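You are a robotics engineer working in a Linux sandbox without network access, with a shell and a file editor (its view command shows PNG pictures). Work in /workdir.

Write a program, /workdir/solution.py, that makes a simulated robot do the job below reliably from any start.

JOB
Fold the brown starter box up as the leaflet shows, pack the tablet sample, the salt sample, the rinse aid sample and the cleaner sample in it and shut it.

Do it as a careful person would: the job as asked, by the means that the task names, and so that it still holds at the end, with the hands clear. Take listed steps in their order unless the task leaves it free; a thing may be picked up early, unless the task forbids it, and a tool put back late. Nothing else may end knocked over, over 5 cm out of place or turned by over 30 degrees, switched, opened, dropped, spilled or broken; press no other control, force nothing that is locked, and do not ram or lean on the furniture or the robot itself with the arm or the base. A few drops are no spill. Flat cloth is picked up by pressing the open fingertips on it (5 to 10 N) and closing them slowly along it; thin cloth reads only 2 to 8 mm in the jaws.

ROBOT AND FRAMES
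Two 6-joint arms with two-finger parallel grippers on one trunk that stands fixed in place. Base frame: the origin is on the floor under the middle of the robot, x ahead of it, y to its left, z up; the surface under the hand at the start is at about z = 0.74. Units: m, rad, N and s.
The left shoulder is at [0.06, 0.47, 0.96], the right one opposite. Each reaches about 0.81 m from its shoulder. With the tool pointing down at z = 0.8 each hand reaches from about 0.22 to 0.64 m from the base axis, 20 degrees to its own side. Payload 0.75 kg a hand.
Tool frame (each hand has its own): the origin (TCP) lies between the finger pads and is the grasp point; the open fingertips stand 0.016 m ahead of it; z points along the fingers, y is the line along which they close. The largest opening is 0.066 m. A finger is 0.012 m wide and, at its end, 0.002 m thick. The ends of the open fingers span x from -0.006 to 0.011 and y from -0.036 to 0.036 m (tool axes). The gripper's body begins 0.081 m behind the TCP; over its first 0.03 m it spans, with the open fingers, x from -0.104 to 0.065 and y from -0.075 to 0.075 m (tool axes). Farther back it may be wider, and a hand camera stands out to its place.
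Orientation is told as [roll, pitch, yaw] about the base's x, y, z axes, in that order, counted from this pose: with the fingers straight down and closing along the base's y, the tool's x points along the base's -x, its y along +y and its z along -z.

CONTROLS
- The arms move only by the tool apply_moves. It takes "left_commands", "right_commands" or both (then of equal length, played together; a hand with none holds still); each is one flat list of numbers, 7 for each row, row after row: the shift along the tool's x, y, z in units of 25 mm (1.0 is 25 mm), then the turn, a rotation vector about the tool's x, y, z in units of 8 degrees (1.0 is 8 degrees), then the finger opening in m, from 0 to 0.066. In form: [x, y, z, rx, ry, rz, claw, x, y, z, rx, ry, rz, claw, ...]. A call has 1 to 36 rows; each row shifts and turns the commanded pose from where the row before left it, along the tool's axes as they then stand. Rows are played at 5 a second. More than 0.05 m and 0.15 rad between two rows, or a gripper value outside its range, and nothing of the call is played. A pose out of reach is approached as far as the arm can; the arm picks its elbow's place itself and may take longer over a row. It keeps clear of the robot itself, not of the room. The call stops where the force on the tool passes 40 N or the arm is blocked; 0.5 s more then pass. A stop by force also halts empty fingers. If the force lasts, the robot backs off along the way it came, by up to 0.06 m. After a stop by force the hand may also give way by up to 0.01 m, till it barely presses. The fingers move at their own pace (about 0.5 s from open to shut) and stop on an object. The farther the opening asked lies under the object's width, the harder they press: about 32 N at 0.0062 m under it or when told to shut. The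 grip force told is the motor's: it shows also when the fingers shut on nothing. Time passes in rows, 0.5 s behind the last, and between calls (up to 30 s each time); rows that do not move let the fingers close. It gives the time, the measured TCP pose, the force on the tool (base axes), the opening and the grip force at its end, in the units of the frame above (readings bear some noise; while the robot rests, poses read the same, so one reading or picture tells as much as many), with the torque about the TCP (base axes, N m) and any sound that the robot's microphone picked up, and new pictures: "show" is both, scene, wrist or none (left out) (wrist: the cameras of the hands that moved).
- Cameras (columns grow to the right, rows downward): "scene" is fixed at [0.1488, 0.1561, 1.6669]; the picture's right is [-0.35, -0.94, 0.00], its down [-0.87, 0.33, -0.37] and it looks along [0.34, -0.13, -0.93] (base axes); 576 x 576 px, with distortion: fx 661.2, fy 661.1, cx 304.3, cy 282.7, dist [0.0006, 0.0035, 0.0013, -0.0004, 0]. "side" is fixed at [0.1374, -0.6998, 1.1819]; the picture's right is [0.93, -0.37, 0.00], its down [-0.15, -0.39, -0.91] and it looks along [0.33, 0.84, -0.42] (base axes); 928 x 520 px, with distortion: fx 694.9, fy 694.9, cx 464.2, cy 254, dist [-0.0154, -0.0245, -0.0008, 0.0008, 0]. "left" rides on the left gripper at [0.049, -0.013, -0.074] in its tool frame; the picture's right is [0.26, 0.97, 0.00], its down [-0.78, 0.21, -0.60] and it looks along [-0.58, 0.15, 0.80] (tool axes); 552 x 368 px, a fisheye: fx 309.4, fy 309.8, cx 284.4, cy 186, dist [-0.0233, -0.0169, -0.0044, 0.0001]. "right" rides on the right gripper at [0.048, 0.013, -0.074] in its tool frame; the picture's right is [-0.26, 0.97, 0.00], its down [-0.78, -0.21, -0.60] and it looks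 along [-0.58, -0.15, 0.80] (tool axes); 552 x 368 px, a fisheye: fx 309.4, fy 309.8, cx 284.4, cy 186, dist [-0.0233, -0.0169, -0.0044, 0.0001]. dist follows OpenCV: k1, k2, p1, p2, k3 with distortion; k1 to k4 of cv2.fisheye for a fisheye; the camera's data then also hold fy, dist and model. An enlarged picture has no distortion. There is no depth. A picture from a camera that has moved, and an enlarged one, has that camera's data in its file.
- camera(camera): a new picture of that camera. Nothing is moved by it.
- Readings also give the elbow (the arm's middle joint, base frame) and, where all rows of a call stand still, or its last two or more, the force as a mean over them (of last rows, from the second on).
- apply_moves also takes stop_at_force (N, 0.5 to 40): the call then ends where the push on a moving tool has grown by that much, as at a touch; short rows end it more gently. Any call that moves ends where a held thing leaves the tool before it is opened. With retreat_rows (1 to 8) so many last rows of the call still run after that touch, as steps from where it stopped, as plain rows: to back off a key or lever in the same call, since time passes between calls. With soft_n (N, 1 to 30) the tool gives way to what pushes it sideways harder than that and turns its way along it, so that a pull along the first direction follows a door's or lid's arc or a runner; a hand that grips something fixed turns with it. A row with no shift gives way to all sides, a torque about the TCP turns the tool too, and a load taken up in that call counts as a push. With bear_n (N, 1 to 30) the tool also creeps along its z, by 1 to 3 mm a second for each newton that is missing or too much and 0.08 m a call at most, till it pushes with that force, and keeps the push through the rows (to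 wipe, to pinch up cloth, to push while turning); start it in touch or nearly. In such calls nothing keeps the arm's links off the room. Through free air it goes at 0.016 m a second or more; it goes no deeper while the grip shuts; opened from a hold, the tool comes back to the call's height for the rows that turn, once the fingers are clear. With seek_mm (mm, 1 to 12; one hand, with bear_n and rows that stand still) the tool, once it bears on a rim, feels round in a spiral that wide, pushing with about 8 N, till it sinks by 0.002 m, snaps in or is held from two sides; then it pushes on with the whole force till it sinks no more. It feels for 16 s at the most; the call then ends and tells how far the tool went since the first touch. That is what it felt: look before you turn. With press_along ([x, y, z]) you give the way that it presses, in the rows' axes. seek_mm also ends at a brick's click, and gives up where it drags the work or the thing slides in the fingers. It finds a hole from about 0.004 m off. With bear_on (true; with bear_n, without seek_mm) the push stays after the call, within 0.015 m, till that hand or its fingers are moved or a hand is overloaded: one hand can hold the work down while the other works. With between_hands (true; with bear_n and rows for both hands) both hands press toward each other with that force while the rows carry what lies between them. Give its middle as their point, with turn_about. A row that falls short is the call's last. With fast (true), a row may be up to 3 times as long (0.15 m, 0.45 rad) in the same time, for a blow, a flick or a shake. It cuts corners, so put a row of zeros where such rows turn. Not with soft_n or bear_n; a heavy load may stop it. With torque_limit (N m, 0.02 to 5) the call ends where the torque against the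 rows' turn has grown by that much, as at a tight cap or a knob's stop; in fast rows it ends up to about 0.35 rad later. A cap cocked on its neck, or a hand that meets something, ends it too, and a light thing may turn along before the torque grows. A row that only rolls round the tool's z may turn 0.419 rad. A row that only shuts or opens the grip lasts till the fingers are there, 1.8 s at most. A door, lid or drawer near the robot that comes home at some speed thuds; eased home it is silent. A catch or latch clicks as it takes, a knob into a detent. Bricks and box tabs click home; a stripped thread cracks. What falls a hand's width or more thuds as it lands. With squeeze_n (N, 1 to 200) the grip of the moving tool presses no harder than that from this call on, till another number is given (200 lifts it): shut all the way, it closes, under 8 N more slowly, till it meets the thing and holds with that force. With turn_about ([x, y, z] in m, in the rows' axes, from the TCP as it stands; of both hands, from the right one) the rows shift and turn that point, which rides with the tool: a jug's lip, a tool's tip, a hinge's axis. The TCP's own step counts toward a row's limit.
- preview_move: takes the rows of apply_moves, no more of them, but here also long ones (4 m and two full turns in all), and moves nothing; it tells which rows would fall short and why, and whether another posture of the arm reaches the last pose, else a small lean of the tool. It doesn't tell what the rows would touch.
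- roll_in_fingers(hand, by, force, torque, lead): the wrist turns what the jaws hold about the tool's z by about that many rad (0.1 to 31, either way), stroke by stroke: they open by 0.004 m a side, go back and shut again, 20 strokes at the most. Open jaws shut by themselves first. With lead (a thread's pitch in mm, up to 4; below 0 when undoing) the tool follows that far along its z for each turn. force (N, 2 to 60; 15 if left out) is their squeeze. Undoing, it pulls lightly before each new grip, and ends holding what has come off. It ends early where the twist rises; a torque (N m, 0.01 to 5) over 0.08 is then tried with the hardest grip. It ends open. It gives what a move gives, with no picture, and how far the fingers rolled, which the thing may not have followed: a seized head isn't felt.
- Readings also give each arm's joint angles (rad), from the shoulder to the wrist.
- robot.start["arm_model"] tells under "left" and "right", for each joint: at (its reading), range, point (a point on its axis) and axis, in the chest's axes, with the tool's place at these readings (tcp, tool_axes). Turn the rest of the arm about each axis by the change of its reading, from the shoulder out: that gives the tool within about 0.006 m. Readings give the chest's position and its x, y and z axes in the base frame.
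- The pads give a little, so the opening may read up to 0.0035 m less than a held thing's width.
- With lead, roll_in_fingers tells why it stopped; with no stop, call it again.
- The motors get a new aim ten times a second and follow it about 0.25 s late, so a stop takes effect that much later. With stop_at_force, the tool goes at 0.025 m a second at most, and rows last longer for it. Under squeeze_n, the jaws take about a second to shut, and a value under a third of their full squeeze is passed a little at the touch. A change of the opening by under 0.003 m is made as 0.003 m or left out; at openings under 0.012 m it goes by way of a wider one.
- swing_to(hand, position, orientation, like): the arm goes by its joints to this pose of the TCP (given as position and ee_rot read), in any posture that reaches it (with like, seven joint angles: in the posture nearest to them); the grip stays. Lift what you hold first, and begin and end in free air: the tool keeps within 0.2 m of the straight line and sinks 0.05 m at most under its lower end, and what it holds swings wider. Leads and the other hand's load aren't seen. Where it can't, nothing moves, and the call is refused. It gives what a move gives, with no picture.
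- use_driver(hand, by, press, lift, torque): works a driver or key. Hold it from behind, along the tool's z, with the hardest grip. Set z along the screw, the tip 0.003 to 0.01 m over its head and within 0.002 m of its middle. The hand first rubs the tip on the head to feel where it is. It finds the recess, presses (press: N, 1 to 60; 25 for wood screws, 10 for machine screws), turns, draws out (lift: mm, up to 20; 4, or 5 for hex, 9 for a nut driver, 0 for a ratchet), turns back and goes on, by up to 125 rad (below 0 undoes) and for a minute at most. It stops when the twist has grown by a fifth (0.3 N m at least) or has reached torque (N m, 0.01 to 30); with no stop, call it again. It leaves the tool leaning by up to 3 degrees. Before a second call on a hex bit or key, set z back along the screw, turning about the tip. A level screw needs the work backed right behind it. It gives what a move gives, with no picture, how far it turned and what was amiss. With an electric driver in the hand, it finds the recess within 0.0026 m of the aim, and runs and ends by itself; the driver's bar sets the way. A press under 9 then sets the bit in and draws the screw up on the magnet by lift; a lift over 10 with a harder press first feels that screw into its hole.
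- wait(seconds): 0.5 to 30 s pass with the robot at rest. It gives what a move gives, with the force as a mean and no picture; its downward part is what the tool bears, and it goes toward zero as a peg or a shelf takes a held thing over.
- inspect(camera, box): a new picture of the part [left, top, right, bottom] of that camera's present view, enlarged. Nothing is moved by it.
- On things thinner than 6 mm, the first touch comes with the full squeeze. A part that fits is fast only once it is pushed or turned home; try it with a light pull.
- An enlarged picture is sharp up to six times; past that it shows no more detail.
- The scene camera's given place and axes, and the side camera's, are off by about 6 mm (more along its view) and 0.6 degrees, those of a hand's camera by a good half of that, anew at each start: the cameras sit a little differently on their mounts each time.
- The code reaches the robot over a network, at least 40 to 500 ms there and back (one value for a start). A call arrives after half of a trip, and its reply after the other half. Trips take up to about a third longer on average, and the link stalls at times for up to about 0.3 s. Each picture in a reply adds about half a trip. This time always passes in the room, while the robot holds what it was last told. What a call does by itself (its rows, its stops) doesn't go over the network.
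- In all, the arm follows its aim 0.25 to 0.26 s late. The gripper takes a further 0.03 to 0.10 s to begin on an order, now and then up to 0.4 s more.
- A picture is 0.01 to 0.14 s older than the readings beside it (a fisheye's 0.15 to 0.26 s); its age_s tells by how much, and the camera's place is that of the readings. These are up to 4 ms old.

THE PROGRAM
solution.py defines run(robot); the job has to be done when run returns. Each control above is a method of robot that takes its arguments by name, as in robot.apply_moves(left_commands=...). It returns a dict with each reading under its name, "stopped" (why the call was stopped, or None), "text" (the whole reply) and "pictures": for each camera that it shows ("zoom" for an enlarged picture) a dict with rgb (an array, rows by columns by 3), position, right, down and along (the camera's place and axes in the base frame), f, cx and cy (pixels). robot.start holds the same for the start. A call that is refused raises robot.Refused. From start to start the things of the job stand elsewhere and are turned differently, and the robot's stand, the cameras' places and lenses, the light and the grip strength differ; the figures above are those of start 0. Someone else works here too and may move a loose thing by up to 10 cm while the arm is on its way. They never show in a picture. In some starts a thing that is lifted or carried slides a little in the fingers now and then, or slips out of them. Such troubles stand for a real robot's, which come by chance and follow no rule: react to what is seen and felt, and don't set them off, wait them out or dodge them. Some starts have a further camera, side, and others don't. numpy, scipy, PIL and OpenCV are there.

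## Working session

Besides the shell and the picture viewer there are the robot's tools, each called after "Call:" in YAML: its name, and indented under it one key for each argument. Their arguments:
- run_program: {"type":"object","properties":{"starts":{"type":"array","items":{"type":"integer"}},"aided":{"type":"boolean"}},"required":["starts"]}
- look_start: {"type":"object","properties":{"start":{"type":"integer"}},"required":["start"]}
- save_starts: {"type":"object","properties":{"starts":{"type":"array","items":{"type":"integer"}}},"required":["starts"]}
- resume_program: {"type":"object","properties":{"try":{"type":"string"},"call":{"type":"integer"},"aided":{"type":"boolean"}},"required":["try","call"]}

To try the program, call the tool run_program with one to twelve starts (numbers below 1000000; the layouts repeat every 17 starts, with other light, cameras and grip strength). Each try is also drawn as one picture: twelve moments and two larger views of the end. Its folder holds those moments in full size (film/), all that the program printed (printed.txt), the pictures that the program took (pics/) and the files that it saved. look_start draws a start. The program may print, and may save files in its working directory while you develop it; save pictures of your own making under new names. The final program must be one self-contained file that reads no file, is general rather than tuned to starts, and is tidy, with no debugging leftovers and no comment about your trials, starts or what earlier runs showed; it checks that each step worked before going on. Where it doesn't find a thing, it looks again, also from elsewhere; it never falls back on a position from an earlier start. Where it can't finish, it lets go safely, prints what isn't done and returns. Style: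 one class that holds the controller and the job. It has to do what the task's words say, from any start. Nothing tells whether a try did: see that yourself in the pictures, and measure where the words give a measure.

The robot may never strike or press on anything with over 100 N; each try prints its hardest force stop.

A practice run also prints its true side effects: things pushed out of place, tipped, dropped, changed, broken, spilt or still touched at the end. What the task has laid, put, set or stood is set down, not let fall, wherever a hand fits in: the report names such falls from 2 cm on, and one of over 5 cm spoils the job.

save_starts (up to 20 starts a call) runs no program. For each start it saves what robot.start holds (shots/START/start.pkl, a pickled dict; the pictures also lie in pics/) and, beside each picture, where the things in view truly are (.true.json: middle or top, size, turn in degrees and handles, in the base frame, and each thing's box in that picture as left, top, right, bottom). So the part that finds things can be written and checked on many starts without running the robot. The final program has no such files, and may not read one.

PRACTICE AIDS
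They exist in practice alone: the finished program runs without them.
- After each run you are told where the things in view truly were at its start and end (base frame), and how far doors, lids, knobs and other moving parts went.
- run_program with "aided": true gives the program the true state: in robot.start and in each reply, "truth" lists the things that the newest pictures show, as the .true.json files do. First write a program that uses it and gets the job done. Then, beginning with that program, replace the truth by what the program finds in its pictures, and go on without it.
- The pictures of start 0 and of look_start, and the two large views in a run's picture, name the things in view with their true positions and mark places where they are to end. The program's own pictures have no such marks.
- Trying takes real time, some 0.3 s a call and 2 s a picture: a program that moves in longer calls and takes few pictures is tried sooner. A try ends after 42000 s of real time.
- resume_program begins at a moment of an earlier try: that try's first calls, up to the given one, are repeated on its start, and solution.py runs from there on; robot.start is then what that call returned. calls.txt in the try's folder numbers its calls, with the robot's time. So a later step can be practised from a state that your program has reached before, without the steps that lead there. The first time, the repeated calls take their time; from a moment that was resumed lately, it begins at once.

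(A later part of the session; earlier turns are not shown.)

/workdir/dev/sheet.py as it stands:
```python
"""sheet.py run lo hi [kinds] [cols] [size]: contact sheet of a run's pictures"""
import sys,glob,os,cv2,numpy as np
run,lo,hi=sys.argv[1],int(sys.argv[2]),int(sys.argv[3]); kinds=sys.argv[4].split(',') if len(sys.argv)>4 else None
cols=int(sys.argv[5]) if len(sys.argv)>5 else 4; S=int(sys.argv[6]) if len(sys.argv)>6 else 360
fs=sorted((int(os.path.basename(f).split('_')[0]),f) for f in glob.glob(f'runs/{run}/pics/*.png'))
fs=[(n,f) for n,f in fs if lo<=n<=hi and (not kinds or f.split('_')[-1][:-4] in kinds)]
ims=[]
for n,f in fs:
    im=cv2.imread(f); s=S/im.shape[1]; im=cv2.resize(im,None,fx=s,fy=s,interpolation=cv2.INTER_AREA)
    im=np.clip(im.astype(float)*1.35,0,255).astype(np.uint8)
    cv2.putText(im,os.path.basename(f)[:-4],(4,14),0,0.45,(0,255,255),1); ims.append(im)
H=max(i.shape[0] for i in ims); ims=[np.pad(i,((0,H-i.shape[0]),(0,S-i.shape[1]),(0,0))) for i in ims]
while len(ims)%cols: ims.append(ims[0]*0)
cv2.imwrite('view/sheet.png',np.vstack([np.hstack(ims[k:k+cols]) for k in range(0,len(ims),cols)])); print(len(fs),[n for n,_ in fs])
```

View /workdir/view/sheet.png

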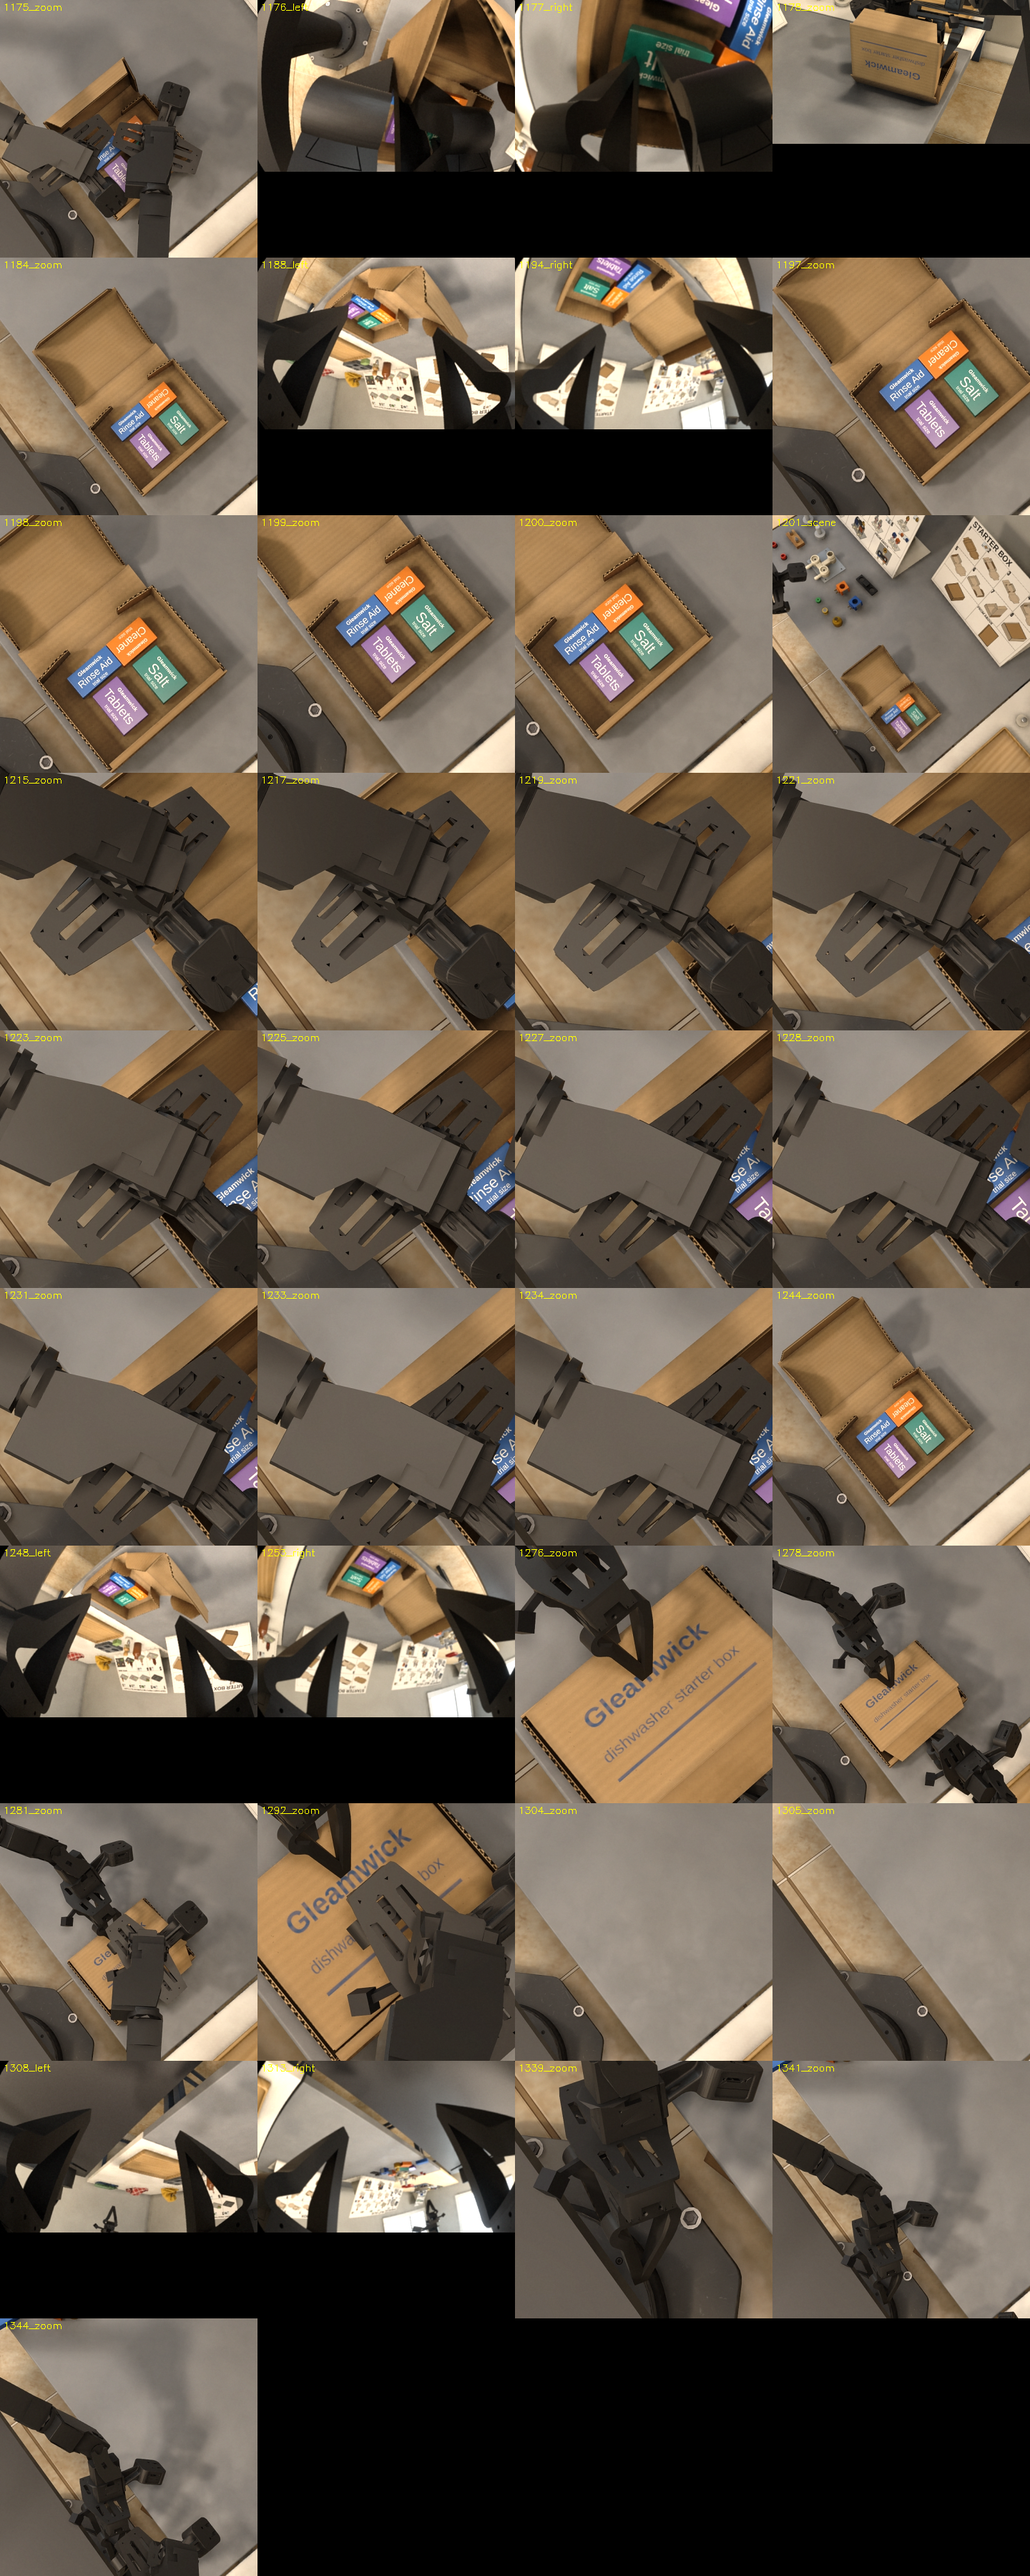

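```bash
cd /workdir && awk '$1>=1262 && $1<=1346' runs/120_start1012/calls.txt | cut -c1-330 | grep -v -e inspect -e camera | head -90
```

```text
1262 2416.3 s apply_moves
1263 2417.3 s apply_moves
1265 2420.0 s apply_moves
1267 2425.5 s apply_moves
1268 2426.5 s apply_moves
1270 2428.9 s apply_moves
1271 2430.3 s apply_moves
1272 2431.7 s apply_moves
1273 2433.1 s apply_moves
1274 2434.5 s apply_moves
1275 2436.1 s apply_moves
1276 2437.8 s apply_moves
1277 2441.0 s apply_moves
1278 2442.4 s apply_moves
1279 2443.8 s apply_moves
1281 2453.1 s wait
1282 2455.5 s apply_moves
1283 2457.8 s swing_to
1284 2460.4 s apply_moves
1285 2462.3 s swing_to
1287 2464.1 s apply_moves
1288 2466.5 s swing_to
1289 2467.8 s wait
1291 2470.7 s apply_moves
1292 2473.0 s swing_to
1293 2474.6 s apply_moves
1294 2477.0 s swing_to
1295 2478.2 s wait
1297 2481.1 s apply_moves
1298 2483.4 s swing_to
1299 2501.0 s apply_moves
1300 2503.5 s swing_to
1301 2505.3 s apply_moves
1302 2506.3 s apply_moves
1303 2507.3 s apply_moves
1304 2508.3 s apply_moves
1305 2510.1 s apply_moves
1306 2513.9 s apply_moves
1307 2516.2 s swing_to
1308 2517.7 s apply_moves
1309 2519.5 s apply_moves
1310 2521.9 s apply_moves
1311 2524.4 s apply_moves
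1312 2526.8 s apply_moves
1313 2529.8 s apply_moves
1314 2532.2 s apply_moves
1315 2534.0 s apply_moves
1316 2535.6 s apply_moves
1317 2537.0 s apply_moves
1318 2538.2 s apply_moves
1319 2539.4 s apply_moves
1320 2540.4 s apply_moves
1322 2542.6 s apply_moves
1324 2548.1 s apply_moves
1325 2549.0 s apply_moves
1327 2551.5 s apply_moves
1328 2552.9 s apply_moves
1329 2554.3 s apply_moves
1330 2555.7 s apply_moves
1331 2557.1 s apply_moves
1332 2558.5 s apply_moves
1333 2560.6 s apply_moves
1334 2562.8 s apply_moves
1335 2564.2 s apply_moves
1336 2565.7 s apply_moves
1338 2574.9 s wait
1339 2577.2 s apply_moves
1340 2579.5 s swing_to
1341 2582.2 s apply_moves
1342 2583.9 s swing_to
1344 2585.8 s apply_moves
1345 2588.2 s swing_to
1346 2589.5 s wait
```

```bash
cd /workdir && for r in runs/119_*; do echo == $r; grep -B13 'raise_back' $r/log.txt | cut -c1-170 | grep -e choice -e raise_back -e 'lag' | sed -n '1,2p;9p;12,20p'; done
```

```text
== runs/119_start1011
== runs/119_start1012
  choice left cost 0 lacks [0. 0. 0. 0.] at [-84. 170.  17.] z [-0.18 -0.17 -0.97] q [-48.  33. 102. -20.  46.  56.]
  choice right cost 23 lacks [0. 0. 0. 0.] at [31. -5. 24.] z [-0.06  0.64 -0.77] q [  37.   42.   93.   61.   38. -105.]
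     [-84.  77.  99.] lag [-3. -1. -3.] x [ 0.  -0.9 -1.8] w2 F [-8 22  1] q [-63  54  45   4  99  18] {'lid': 6, 'back': 70}
40 c1267 t2389 raise_back | r23 held lid6 back70 held lid8 back49 => back29    
== runs/119_start1013
  choice right cost 0 lacks [0. 0. 0. 0.] at [ 86. 170.  17.] z [ 0.04 -0.17 -0.98] q [ 51.  29. 108.  13.  37. -50.]
  choice left cost 24 lacks [0. 0. 0. 0.] at [-28.  -3.  21.] z [ 0.  0. -1.] q [-49.  52.  61.   0.  67. -60.]
     [86. 77. 99.] lag [-1. -0. -1.] x [-0.3 -1.8  0.7] w3 F [-10 -22  -5] q [ 64  51  51  -7  95 -24] {'back': 74}
38 c1172 t2168 raise_back | l24 held back74 held lid5 back50 => back31 lid3    
== runs/119_start1014
  choice right cost 0 lacks [0. 0. 0. 0.] at [ 84. 170.  17.] z [ 0.18 -0.17 -0.97] q [ 48.  33. 103.  20.  46. -56.]
  choice left cost 25 lacks [0. 0. 0. 1.] at [-31.  -8.  24.] z [ 0.2   0.54 -0.82] q [-37.  46.  81. -45.  51. 101.]
     [84. 77. 99.] lag [ 2. -1. -2.] x [-0.5 -1.8 -0.8] w2 F [-12 -22   0] q [ 63  53  47  -4  97 -17] {'lid': 6, 'back': 71}
35 c1142 t2170 raise_back | l25 held lid6 back72 held lid8 back49 => back29    
== runs/119_start1015
  choice right cost 0 lacks [0. 0. 0. 0.] at [ 86. 170.  17.] z [ 0.05 -0.17 -0.98] q [ 52.  30. 107.  14.  37. -48.]
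  choice left cost 24 lacks [0. 0. 0. 0.] at [-29.  -7.  24.] z [ 0.43  0.38 -0.82] q [-36.  58.  57. -35.  77. 115.]
     [86. 77. 99.] lag [ 1. -1. -2.] x [ 0.2 -1.7  0.2] w2 F [-10 -23  -2] q [ 64  53  47  -7  97 -22] {'lid': 2, 'back': 73}
34 c1123 t2194 raise_back | l24 held lid2 back73 held lid6 back49 => back30   a0.71/0.78 
== runs/119_start1016
  choice right cost 0 lacks [0. 0. 0. 0.] at [ 87. 170.  17.] z [ 0.01 -0.17 -0.98] q [ 52.  29. 108.  12.  36. -48.]
  choice left cost 22 lacks [0. 0. 0. 0.] at [-29. -23.  23.] z [-0.15  0.31 -0.94] q [-46.  38.  92. -11.  32.  26.]
     [87. 77. 99.] lag [ 1. -0. -2.] x [-0.1 -1.6 -0.8] w2 F [-10 -23   0] q [ 65  52  49  -7  96 -25] {'lid': 4}
33 c1073 t1975 raise_back | l22 held lid4 held lid7 => back29 flap72 rear+81    
== runs/119_start1017
  choice right cost 0 lacks [0. 0. 0. 0.] at [ 84. 170.  17.] z [ 0.18 -0.17 -0.97] q [ 47.  33. 103.  20.  46. -57.]
  choice left cost 25 lacks [0. 0. 0. 0.] at [-30. -10.  24.] z [ 0.44  0.37 -0.82] q [-36.  58.  56. -35.  77. 114.]
     [84. 77. 99.] lag [ 2. -1. -2.] x [-0.3 -1.1 -1.6] w3 F [-10 -20   1] q [ 63  52  48  -4  97 -18] {'lid': 8, 'back': 70}
35 c1127 t1943 raise_back | l25 held lid8 back70 held lid8 => back27 flap72   a0.69/0.72 
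== runs/119_start1018
  choice right cost 0 lacks [0. 0. 0. 0.] at [ 86. 170.  17.] z [ 0.03 -0.17 -0.98] q [ 53.  30. 106.  12.  37. -46.]
  choice left cost 25 lacks [0. 0. 3. 0.] at [-48.  36.  24.] z [ 0.05  0.64 -0.77] q [-39.  48.  81. -55.  41.  96.]
     [86. 77. 99.] lag [ 2.  0. -2.] x [ 0.  -1.6 -1.1] w2 F [-10 -22   0] q [ 65  55  42  -7  99 -23] {'back': 72, 'lid': 4}
38 c1185 t2037 raise_back | l25[0, 0, 3, 0] held back72 lid4 held back49 lid7 => back29   a0.71/0.77 
== runs/119_start1019
  choice left cost 0 lacks [0. 0. 0. 0.] at [-87. 170.  17.] z [-0.01 -0.17 -0.98] q [-52.  29. 110. -12.  35.  49.]
  choice right cost 25 lacks [0. 0. 3. 0.] at [50. 33. 24.] z [ 0.09  0.64 -0.77] q [ 42.  44.  88.  60.  27. -88.]
     [-87.  77.  99.] lag [-2. -1. -2.] x [-0.2 -1.7 -0.1] w2 F [-8 22  0] q [-65  50  52   8  94  26] {'back': 74}
34 c1152 t1952 raise_back | r25[0, 0, 3, 0] held back74 held back50 lid8 => back30   a0.50/0.80 ERR  [1, -1, 1]
== runs/119_start1029
  choice left cost 0 lacks [0. 0. 0. 0.] at [-86. 170.  17.] z [-0.05 -0.17 -0.98] q [-52.  30. 107. -14.  38.  49.]
  choice right cost 24 lacks [0. 0. 0. 0.] at [31. -5. 24.] z [-0.43  0.38 -0.82] q [  36.   58.   56.   35.   77. -114.]
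     [-86.  77.  99.] lag [-3. -1. -3.] x [-0.3 -1.6 -1.2] w2 F [-7 23 -2] q [-65  53  46   6  97  22] {'lid': 4, 'back': 72}
38 c1203 t2022 raise_back | r24 held lid4 back72 held lid8 back49 => back30    
```

```bash
cd /workdir && python3 dev/sheet.py 120_start1012 1175 1178 zoom,left,right 2 760 && ls runs/120_start1012/film && sed -n 1,200p src/30_vision.py | grep -n "def " && grep -n "def " src/30_vision.py src/35_things.py
```

```text
4 [1175, 1176, 1177, 1178]
00_0s.png
01_76s.png
02_168s.png
03_266s.png
04_508s.png
05_777s.png
06_1066s.png
07_1459s.png
08_1996s.png
09_2268s.png
10_2649s.png
11_3092s.png
4:    def given_camera(picture):
9:    def lens(picture, points):
27:    def wrist_mount(self, hand, estimate):
32:    def camera_pose(self, view, estimate=None):
43:    def project(self, view, points, estimate=None):
47:    def as_view(self, camera, picture):
59:    def look(self, camera, point=None, size=None):
72:    def sample(image, pixels):
76:    def hidden_by_arms(self, view):
101:    def card_rims():
114:    def card_slabs():
120:    def panel_frames(self, estimate=None):
133:    def on_box(self, x, y, z):
138:    def in_box(self, point):
142:    def yaw(self):
145:    def panel_corners(self, estimate=None):
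149:    def stacked_frames(self, estimate):
152:    def cast(self, eye, rays, shifts, axes):
163:    def image_normals(self, view, local, along, outward):
171:    def visible_edges(self, view, estimate=None):
200:    def edge_strength(self, view, kinds, pixels, normals):
src/30_vision.py:4:    def given_camera(picture):
src/30_vision.py:9:    def lens(picture, points):
src/30_vision.py:27:    def wrist_mount(self, hand, estimate):
src/30_vision.py:32:    def camera_pose(self, view, estimate=None):
src/30_vision.py:43:    def project(self, view, points, estimate=None):
src/30_vision.py:47:    def as_view(self, camera, picture):
src/30_vision.py:59:    def look(self, camera, point=None, size=None):
src/30_vision.py:72:    def sample(image, pixels):
src/30_vision.py:76:    def hidden_by_arms(self, view):
src/30_vision.py:101:    def card_rims():
src/30_vision.py:114:    def card_slabs():
src/30_vision.py:120:    def panel_frames(self, estimate=None):
src/30_vision.py:133:    def on_box(self, x, y, z):
src/30_vision.py:138:    def in_box(self, point):
src/30_vision.py:142:    def yaw(self):
src/30_vision.py:145:    def panel_corners(self, estimate=None):
src/30_vision.py:149:    def stacked_frames(self, estimate):
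src/30_vision.py:152:    def cast(self, eye, rays, shifts, axes):
src/30_vision.py:163:    def image_normals(self, view, local, along, outward):
src/30_vision.py:171:    def visible_edges(self, view, estimate=None):
src/30_vision.py:200:    def edge_strength(self, view, kinds, pixels, normals):
src/30_vision.py:202:        def at(image, offset):
src/30_vision.py:209:    def seek_edges(self, view, kinds, pixels, normals, reach):
src/30_vision.py:222:    def match_card(self, view, reach, panels):
src/30_vision.py:232:        def misses(estimate):
src/30_vision.py:239:    def match_fingers(self, view, reach):
src/30_vision.py:255:        def misses(estimate):
src/30_vision.py:261:    def refine(self, views, free, reaches, prior=None, spread=None, panels=tuple(PANELS), fingers=False):
src/30_vision.py:298:    def agreement(matches):
src/30_vision.py:303:    def table_map(self, view, image, height, cell, x_range=(0.12, 0.86), y_range=(-0.55, 0.55)):
src/30_vision.py:310:    def spot_box(self, view, swings, within=1.0):
src/30_vision.py:333:    def evidence(self, views, estimate):
src/30_vision.py:343:    def firm_panels(self, names):
src/30_vision.py:347:    def shapes(self, names):
src/30_vision.py:357:    def place_box(self, view, firm):
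src/30_vision.py:369:    def scan_fold(self, views, name, expected):
src/30_vision.py:376:        def merit(angle):
src/30_vision.py:382:    def fit_folds(self, views, names):
src/30_vision.py:406:    def note_fit(self):
src/30_vision.py:409:    def view_box(self):
src/30_vision.py:414:    def find_box(self, names):
src/30_vision.py:446:    def check(self):
src/30_vision.py:455:    def survey_postures(self, hand):
src/30_vision.py:473:    def calibrate(self):
src/30_vision.py:495:    def set_offsets(self, estimate):
src/30_vision.py:501:    def view_from(self, hand, q):
src/30_vision.py:511:    def glance(self, hand, point, distance=0.29, least_tilt=20):
src/35_things.py:5:    def tints(view):
src/35_things.py:12:    def on_level(self, view, pixel, height):
src/35_things.py:21:    def floor_at(self, point):
src/35_things.py:25:    def block(self, place, size):
src/35_things.py:29:    def fit_block(self, view, votes, middle, size):
src/35_things.py:34:        def outline(place, corners=slice(None)):
src/35_things.py:39:        def loss(place):
src/35_things.py:51:    def hidden_by_card(self, view):
src/35_things.py:61:    def blobs_of(self, view, colour):
src/35_things.py:80:    def spot_sample(self, view, name, near=None, within=0.03):
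src/35_things.py:95:    def bare_table(self, view, **area):
src/35_things.py:103:    def find_table_edge(self, view):
src/35_things.py:116:    def map_clutter(self, view):
```

View /workdir/view/sheet.png

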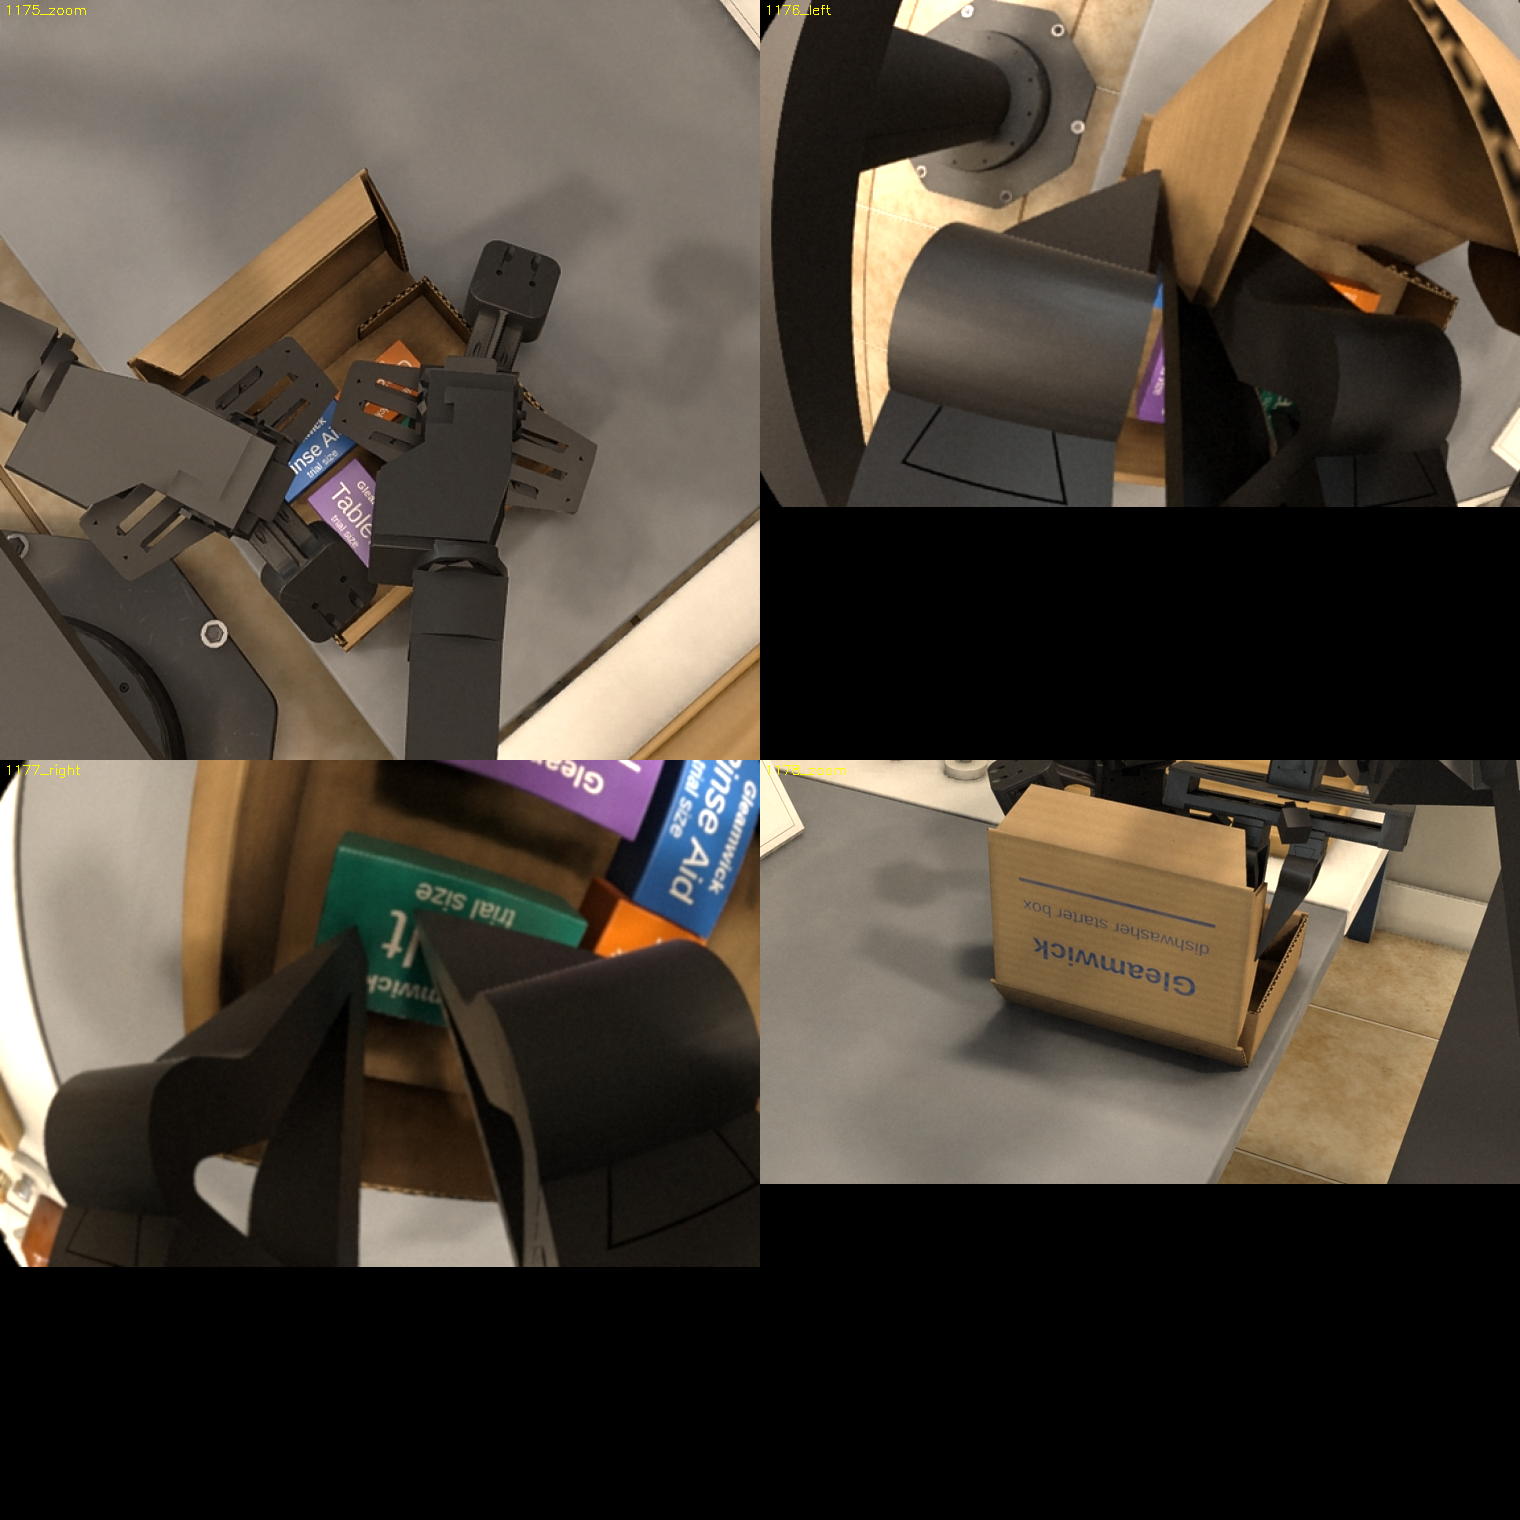

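```bash
cd /workdir && awk '$1>=1100 && $1<=1240 {printf "%s:%s:%s ", $1,$2,substr($4,1,5)}' runs/120_start1012/calls.txt; echo; cat runs/120_start1012/printed.txt | cut -c1-250 | head -20; grep -n "class\|def " exp/lib.py 2>/dev/null | head -40; ls exp dev
```

```text
1100:2102.3:apply 1101:2103.9:apply 1102:2108.7:wait 1103:2109.0:inspe 1104:2109.5:camer 1105:2109.9:camer 1106:2110.4:inspe 1107:2111.7:apply 1108:2113.5:apply 1109:2116.3:swing 1110:2119.3:apply 1111:2121.6:swing 1112:2121.8:inspe 1113:2123.4:apply 1114:2125.3:swing 1115:2126.6:wait 1116:2126.9:camer 1117:2129.4:apply 1118:2131.4:swing 1119:2133.6:apply 1120:2135.6:swing 1121:2136.9:wait 1122:2137.2:camer 1123:2139.8:apply 1124:2141.8:swing 1125:2152.3:inspe 1126:2152.9:inspe 1127:2153.5:inspe 1128:2154.2:inspe 1129:2154.8:camer 1130:2161.4:apply 1131:2163.7:swing 1132:2165.9:apply 1133:2167.8:apply 1134:2170.2:apply 1135:2172.2:swing 1136:2173.6:apply 1137:2174.6:apply 1138:2175.6:apply 1139:2176.6:apply 1140:2178.2:apply 1141:2181.3:apply 1142:2182.9:apply 1143:2183.2:inspe 1144:2184.7:apply 1145:2185.0:inspe 1146:2186.7:apply 1147:2187.0:inspe 1148:2188.6:apply 1149:2188.8:inspe 1150:2190.4:apply 1151:2190.7:inspe 1152:2192.2:apply 1153:2192.5:inspe 1154:2194.1:apply 1155:2194.4:inspe 1156:2194.8:inspe 1157:2199.8:wait 1158:2200.8:apply 1159:2201.0:inspe 1160:2202.2:apply 1161:2202.5:inspe 1162:2202.9:inspe 1163:2204.3:apply 1164:2205.8:apply 1165:2208.9:apply 1166:2211.3:apply 1167:2212.5:swing 1168:2213.7:apply 1169:2216.5:apply 1170:2218.8:swing 1171:2219.1:inspe 1172:2220.6:apply 1173:2222.6:swing 1174:2223.9:wait 1175:2224.2:camer 1176:2226.3:swing 1177:2228.5:apply 1178:2230.5:swing 1179:2231.8:wait 1180:2232.1:camer 1181:2234.2:swing 1182:2249.7:apply 1183:2252.3:swing 1184:2254.1:apply 1185:2255.0:apply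 1186:2256.8:apply 1187:2260.7:apply 1188:2263.1:swing 1189:2264.5:apply 1190:2266.1:apply 1191:2268.3:apply 1192:2270.3:apply 1193:2272.3:apply 1194:2274.9:apply 1195:2277.5:apply 1196:2279.2:apply 1197:2280.8:apply 1198:2282.2:apply 1199:2283.4:apply 1200:2284.6:apply 1201:2285.6:apply 1202:2285.9:inspe 1203:2287.8:apply 1204:2288.2:inspe 1205:2293.3:apply 1206:2294.3:apply 1207:2294.6:inspe 1208:2296.8:apply 1209:2298.1:apply 1210:2299.5:apply 1211:2300.9:apply 1212:2302.5:apply 1213:2303.9:apply 1214:2305.5:apply 1215:2307.8:apply 1216:2309.2:apply 1217:2310.6:apply 1218:2310.9:inspe 1219:2319.8:wait 1220:2322.2:apply 1221:2323.8:swing 1222:2325.0:apply 1223:2327.4:apply 1224:2328.6:swing 1225:2330.9:apply 1226:2333.3:apply 1227:2335.2:swing 1228:2337.6:apply 1229:2339.3:swing 1230:2339.6:inspe 1231:2340.2:inspe 1232:2342.9:swing 1233:2344.3:wait 1234:2344.6:camer 1235:2347.2:apply 1236:2349.6:swing 1237:2352.0:swing 1238:2353.3:wait 1239:2353.6:camer 1240:2356.1:apply 
EXC
dev:
brief.py
ck.py
devlib.py
ed.py
fb.py
fball.py
fbsum.py
final.py
fits.pkl
kin.py
last.sh
lib0.py
lib1.py
logs.sh
mk.py
mont.py
new_fit.py
off.py
rect.py
sheet.py
t.py
t2.py
t3.py
t4.py
t5.py
t_cl.py
t_ear.py
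t_edge.py
t_edge2.py
t_fb.py
t_in.py
t_moves.py
t_pk.py
t_pry.py
t_pull.py
t_pull2.py
t_rb.py
t_reach.py
t_side.py
t_v.py
tr.py
vis.py

exp:
a.py
all.py
b.py
c.py
f1.py
f10.py
f11.py
f2.py
f3.py
f4.py
f5.py
f6.py
f7.py
f8.py
f9.py
final_build.py
lib_a.py
old
p1.py
r1.py
six.py
sl1.py
sl2.py
```

```bash
cd /workdir && sed -n 325,523p src/30_vision.py
```

```text
            pattern = 2.0 * shape - cv2.dilate(shape, np.ones((9, 9), np.uint8))
            pattern -= 0.7 * cv2.erode(shape, np.ones((9, 9), np.uint8))
            score = cv2.filter2D(card.astype(np.float32), -1, pattern.astype(np.float32), borderType=cv2.BORDER_CONSTANT)
            score[np.hypot(x - centre[0], y - centre[1]) > within] = -np.inf
            at = np.unravel_index(score.argmax(), score.shape)
            best = max(best, (score[at], *(np.array([x[at], y[at]]) - about_z(yaw)[:2, 1] * 0.059), wrap(yaw)))
        self.estimate[SLOTS["box"]] = best[1:]

    def evidence(self, views, estimate):
        """How well the views bear out the edges that the box would show."""
        total = 0.0
        for view in views:
            _, kinds, weights, pixels, normals, offsets = self.visible_edges(view, estimate)
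            if len(kinds):
                strength = self.edge_strength(view, kinds, (pixels + normals * offsets[:, None])[:, None], normals)
                total += weights @ (np.tanh(np.maximum(strength[:, 0], 0)) - 0.3)
        return total

    def firm_panels(self, names):
        """The panels that stay where they are if the named ones turn."""
        return [name for name in PANELS if not any(name in self.carried(other) for other in names)]

    def shapes(self, names):
        """The estimate as it is, and with the named panels in each other shape that they may have taken."""
        estimates = [self.estimate.copy()]
        for shape in SHAPES:
            if set(shape) <= set(names):
                estimates.append(self.estimate.copy())
                for name, angle in shape.items():
                    estimates[-1][SLOTS[name]] = angle * DEG
        return estimates

    def place_box(self, view, firm):
        """Fit the box's place to the edges of some panels, both from where it is expected and from a search."""
        expected, fits = self.estimate.copy(), []
        for search in (False, True):
            self.estimate = expected.copy()
            if search:
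                self.spot_box(view, range(-36, 37, 3), 0.15)
            matches = self.refine([view], ["box"], (12, 8, 5, 4, 3), panels=firm)
            fits.append((self.evidence([view], self.estimate), self.agreement(matches), self.estimate))
        _, agreement, self.estimate = max(fits, key=lambda fit: fit[0])
        return agreement

    def scan_fold(self, views, name, expected):
        """Set a panel to the angle with the best evidence, less the surprise at that angle."""
        _, pivot, axis, _, _ = PANELS[name]
        radius = max(np.abs((np.array(PANELS[part][3]) - pivot) @ axis[::-1]).max() for part in self.carried(name))
        lowest, trial = (-46 if name.startswith(("ear", "rear")) else -2) * DEG, self.estimate.copy()
        angles = np.clip(self.estimate[SLOTS[name]] + np.arange(-60, 61) * 1.6 / radius, lowest, 125 * DEG)

        def merit(angle):
            trial[SLOTS[name]] = angle
            return self.evidence(views, trial) - 2 * np.log1p(((angle - expected) / (15 * DEG)) ** 2)

        self.estimate[SLOTS[name]] = max(np.unique(angles), key=merit)

    def fit_folds(self, views, names):
        """Find the angles of the named panels and follow the others that stand up. Each hand's view may be a little off."""
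        prior, spread = self.estimate.copy(), SPREAD.copy()
        cameras = [view["camera"] + " camera" for view in views[1:]]
        raised = [name for name in FOLDS if self.angle(name) > 25 and name not in names]
        for name in raised:
            spread[SLOTS[name]] = 3 * DEG
        for name in cameras:
            spread[SLOTS[name]] = [3 * MM] * 3 + [0.8 * DEG] * 3
        if cameras:
            self.refine(views[1:], cameras, (10, 6, 4), prior, spread, self.firm_panels(names))
        fits = []
        for self.estimate in self.shapes(names):
            for _ in range(1 + (len(names) > 1)):
                for name in names:
                    self.scan_fold(views, name, prior[SLOTS[name]][0])
                matches = self.refine(views, ["box", *cameras, *raised, *names], (4, 3), prior, spread)
            fits.append((self.evidence(views, self.estimate), self.agreement(matches), self.estimate))
        _, agreement, self.estimate = max(fits, key=lambda fit: fit[0])
        self.note_fit()
        for name in cameras:
            self.estimate[SLOTS[name]] = prior[SLOTS[name]]
        return agreement

    def note_fit(self):
        pass

    def view_box(self):
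        card = np.vstack(self.panel_corners())
        middle = (card.min(0) + card.max(0)) / 2
        return self.look("scene", middle, max(0.42, 2 * np.linalg.norm(card - middle, axis=1).max() + 0.07))

    def find_box(self, names):
        """Look for the box where it is expected, then all over the table, from above and with the hands' cameras.

        The named panels may stand otherwise than expected. Returns a close view from above."""
        expected, shapes, firm = self.estimate.copy(), self.shapes(names), self.firm_panels(names)
        best = (0.5, None, None)
        for camera in (None, "scene", *HANDS):
            self.estimate = expected.copy()
            if camera in HANDS:
                wide = self.glance(camera, self.on_box(0, 0, 0), 0.36)
            else:
                wide = [self.look(camera)] if camera else []
            for shape in shapes:
                self.estimate = shape.copy()
                for view in wide:
                    self.spot_box(view, range(-90, 91, 3), 0.2 if camera == "scene" else 1.0)
                for _ in range(2):
                    before, view = self.on_box(0, 0, 0), self.view_box()
                    agreement = self.place_box(view, firm)
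                    if np.linalg.norm(self.on_box(0, 0, 0) - before) < 0.03:
                        break
                best = max(best, (agreement, view, self.estimate.copy()), key=lambda fit: fit[0])
                if best[0] > 0.64:
                    break
            if best[0] > 0.58:
                break
        if best[1] is None:
            self.estimate = expected
            raise Unfinished("finding the box again")
        _, view, self.estimate = best
        return view

    def check(self):
        """See from above where the box lies now, and from both hands too how its doubtful panels stand."""
        names, self.doubtful = self.doubtful, []
        views, frames = [self.find_box(names)], self.panel_frames()
        centres = [frames[name][0] + frames[name][1] @ self.grids[name].mean(0) for name in names]
        for hand in HANDS if names else ():
            views += self.glance(hand, 0.7 * np.mean(centres, 0) + 0.3 * self.on_box(0, 0, 0), least_tilt=30)
        self.fit_folds(views, names)

    def survey_postures(self, hand):
        """Postures that show the blank to a hand's camera while they exercise every joint."""
        side, middle = SIDE[hand], self.on_box(0, 50, 0)
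        for heading, tilt, roll, distance in ((50, 8, -110, 0.17), (95, 35, -130, 0.13), (50, 42, -70, 0.13),
                                              (5, 35, -10, 0.13), (50, 0, -10, 0.10), (100, 35, -20, 0.16),
                                              (50, 40, 40, 0.19), (5, 30, 100, 0.12), (50, 8, 100, 0.18),
                                              (95, 30, 70, 0.12)):
            tool = attitude(-side * heading, tilt, -side * roll)
            point = middle - tool[:, 2] * distance
            point[0] = max(point[0], 0.29)
            point[2] = max(point[2], TABLE + 0.11)
            for _ in range(20):
                q = self.posture(hand, point, tool)
                if self.in_range(q) and q[2] > 0.6:
                    yield q
                    break
                point = point + unit((SHOULDER[hand] - point) * [0.3, 1, 0]) * 0.012

    def calibrate(self):
        """Find the blank, and from views of it the true joint angles and the true places of the cameras."""
        for _ in range(3):
            self.back_off()
            self.set_offsets(np.zeros(len(SPREAD)))
            view, self.shades = self.look("scene"), None
            self.spot_box(view, range(0, 360, 3))
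            self.refine([view], ["box"], (10, 6, 4, 3))
            views = [self.look("scene", self.on_box(0, 59, 0), 0.56)]
            for hand in HANDS:
                for q in self.survey_postures(hand):
                    views += self.view_from(hand, q)
                self.back_off()
            prior = np.zeros(len(SPREAD))
            prior[SLOTS["box"]] = self.estimate[SLOTS["box"]]
            matches = self.refine(views, [*HANDS, "scene", "box"], (60, 45, 30, 18, 10, 6, 4, 3), prior, fingers=True)
            fitted, self.estimate = self.estimate, prior
            self.set_offsets(fitted)
            if len(views) > 14 and self.agreement(matches) > 0.8:
                return
        raise Unfinished("finding the blank")

    def set_offsets(self, estimate):
        """Take on a new estimate; the arms' aims are counted in the true joint angles, so they move with it."""
        for hand in HANDS:
            self.aim[hand] = self.aim[hand] + (estimate - self.estimate)[SLOTS[hand]][:6]
        self.estimate = estimate

    def view_from(self, hand, q):
        """The view of a hand's camera from a posture; in a list, which is empty if the arm does not get there."""
        try:
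            self.set_width(hand, OPEN)
            self.swing(hand, q)
        except (Setback, self.robot.Refused):
            return []
        self.reply = self.robot.wait(seconds=0.5)
        return [self.look(hand)]

    def glance(self, hand, point, distance=0.29, least_tilt=20):
        """Views of a point from a hand's camera, between its fingers and from above all that stands up."""
        top = self.card_points()[:, 2].max(initial=TABLE + 0.05) + 0.045
        for tilt in [*range(least_tilt, 61, 5), *range(least_tilt, 0, -5)]:
            tool = attitude(self.bearing(hand, point), tilt)
            sight = tool @ unit([-0.34, 0.11 * SIDE[hand], 1])
            tip = point - sight * distance + tool @ (FINGERTIP - self.mount[hand][0])
            q = self.posture(hand, tip - sight * max(0, top - tip[2]) / -sight[2], tool)
            if self.in_range(q) and q[2] > 0.65:
                break
        views = self.view_from(hand, q)
        self.back_off()
        return views
```

```bash
cd /workdir && python3 dev/sheet.py 120_start1012 1276 1292 zoom 2 760 && ls runs/119_start1012/pics | tail -22 | grep png | tr '\n' ' '
```

```text
4 [1276, 1278, 1281, 1292]
893_zoom.png 900_zoom.png 904_left.png 910_right.png 931_zoom.png 937_zoom.png 942_left.png 947_right.png 968_zoom.png 989_zoom.png 991_zoom.png 
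```

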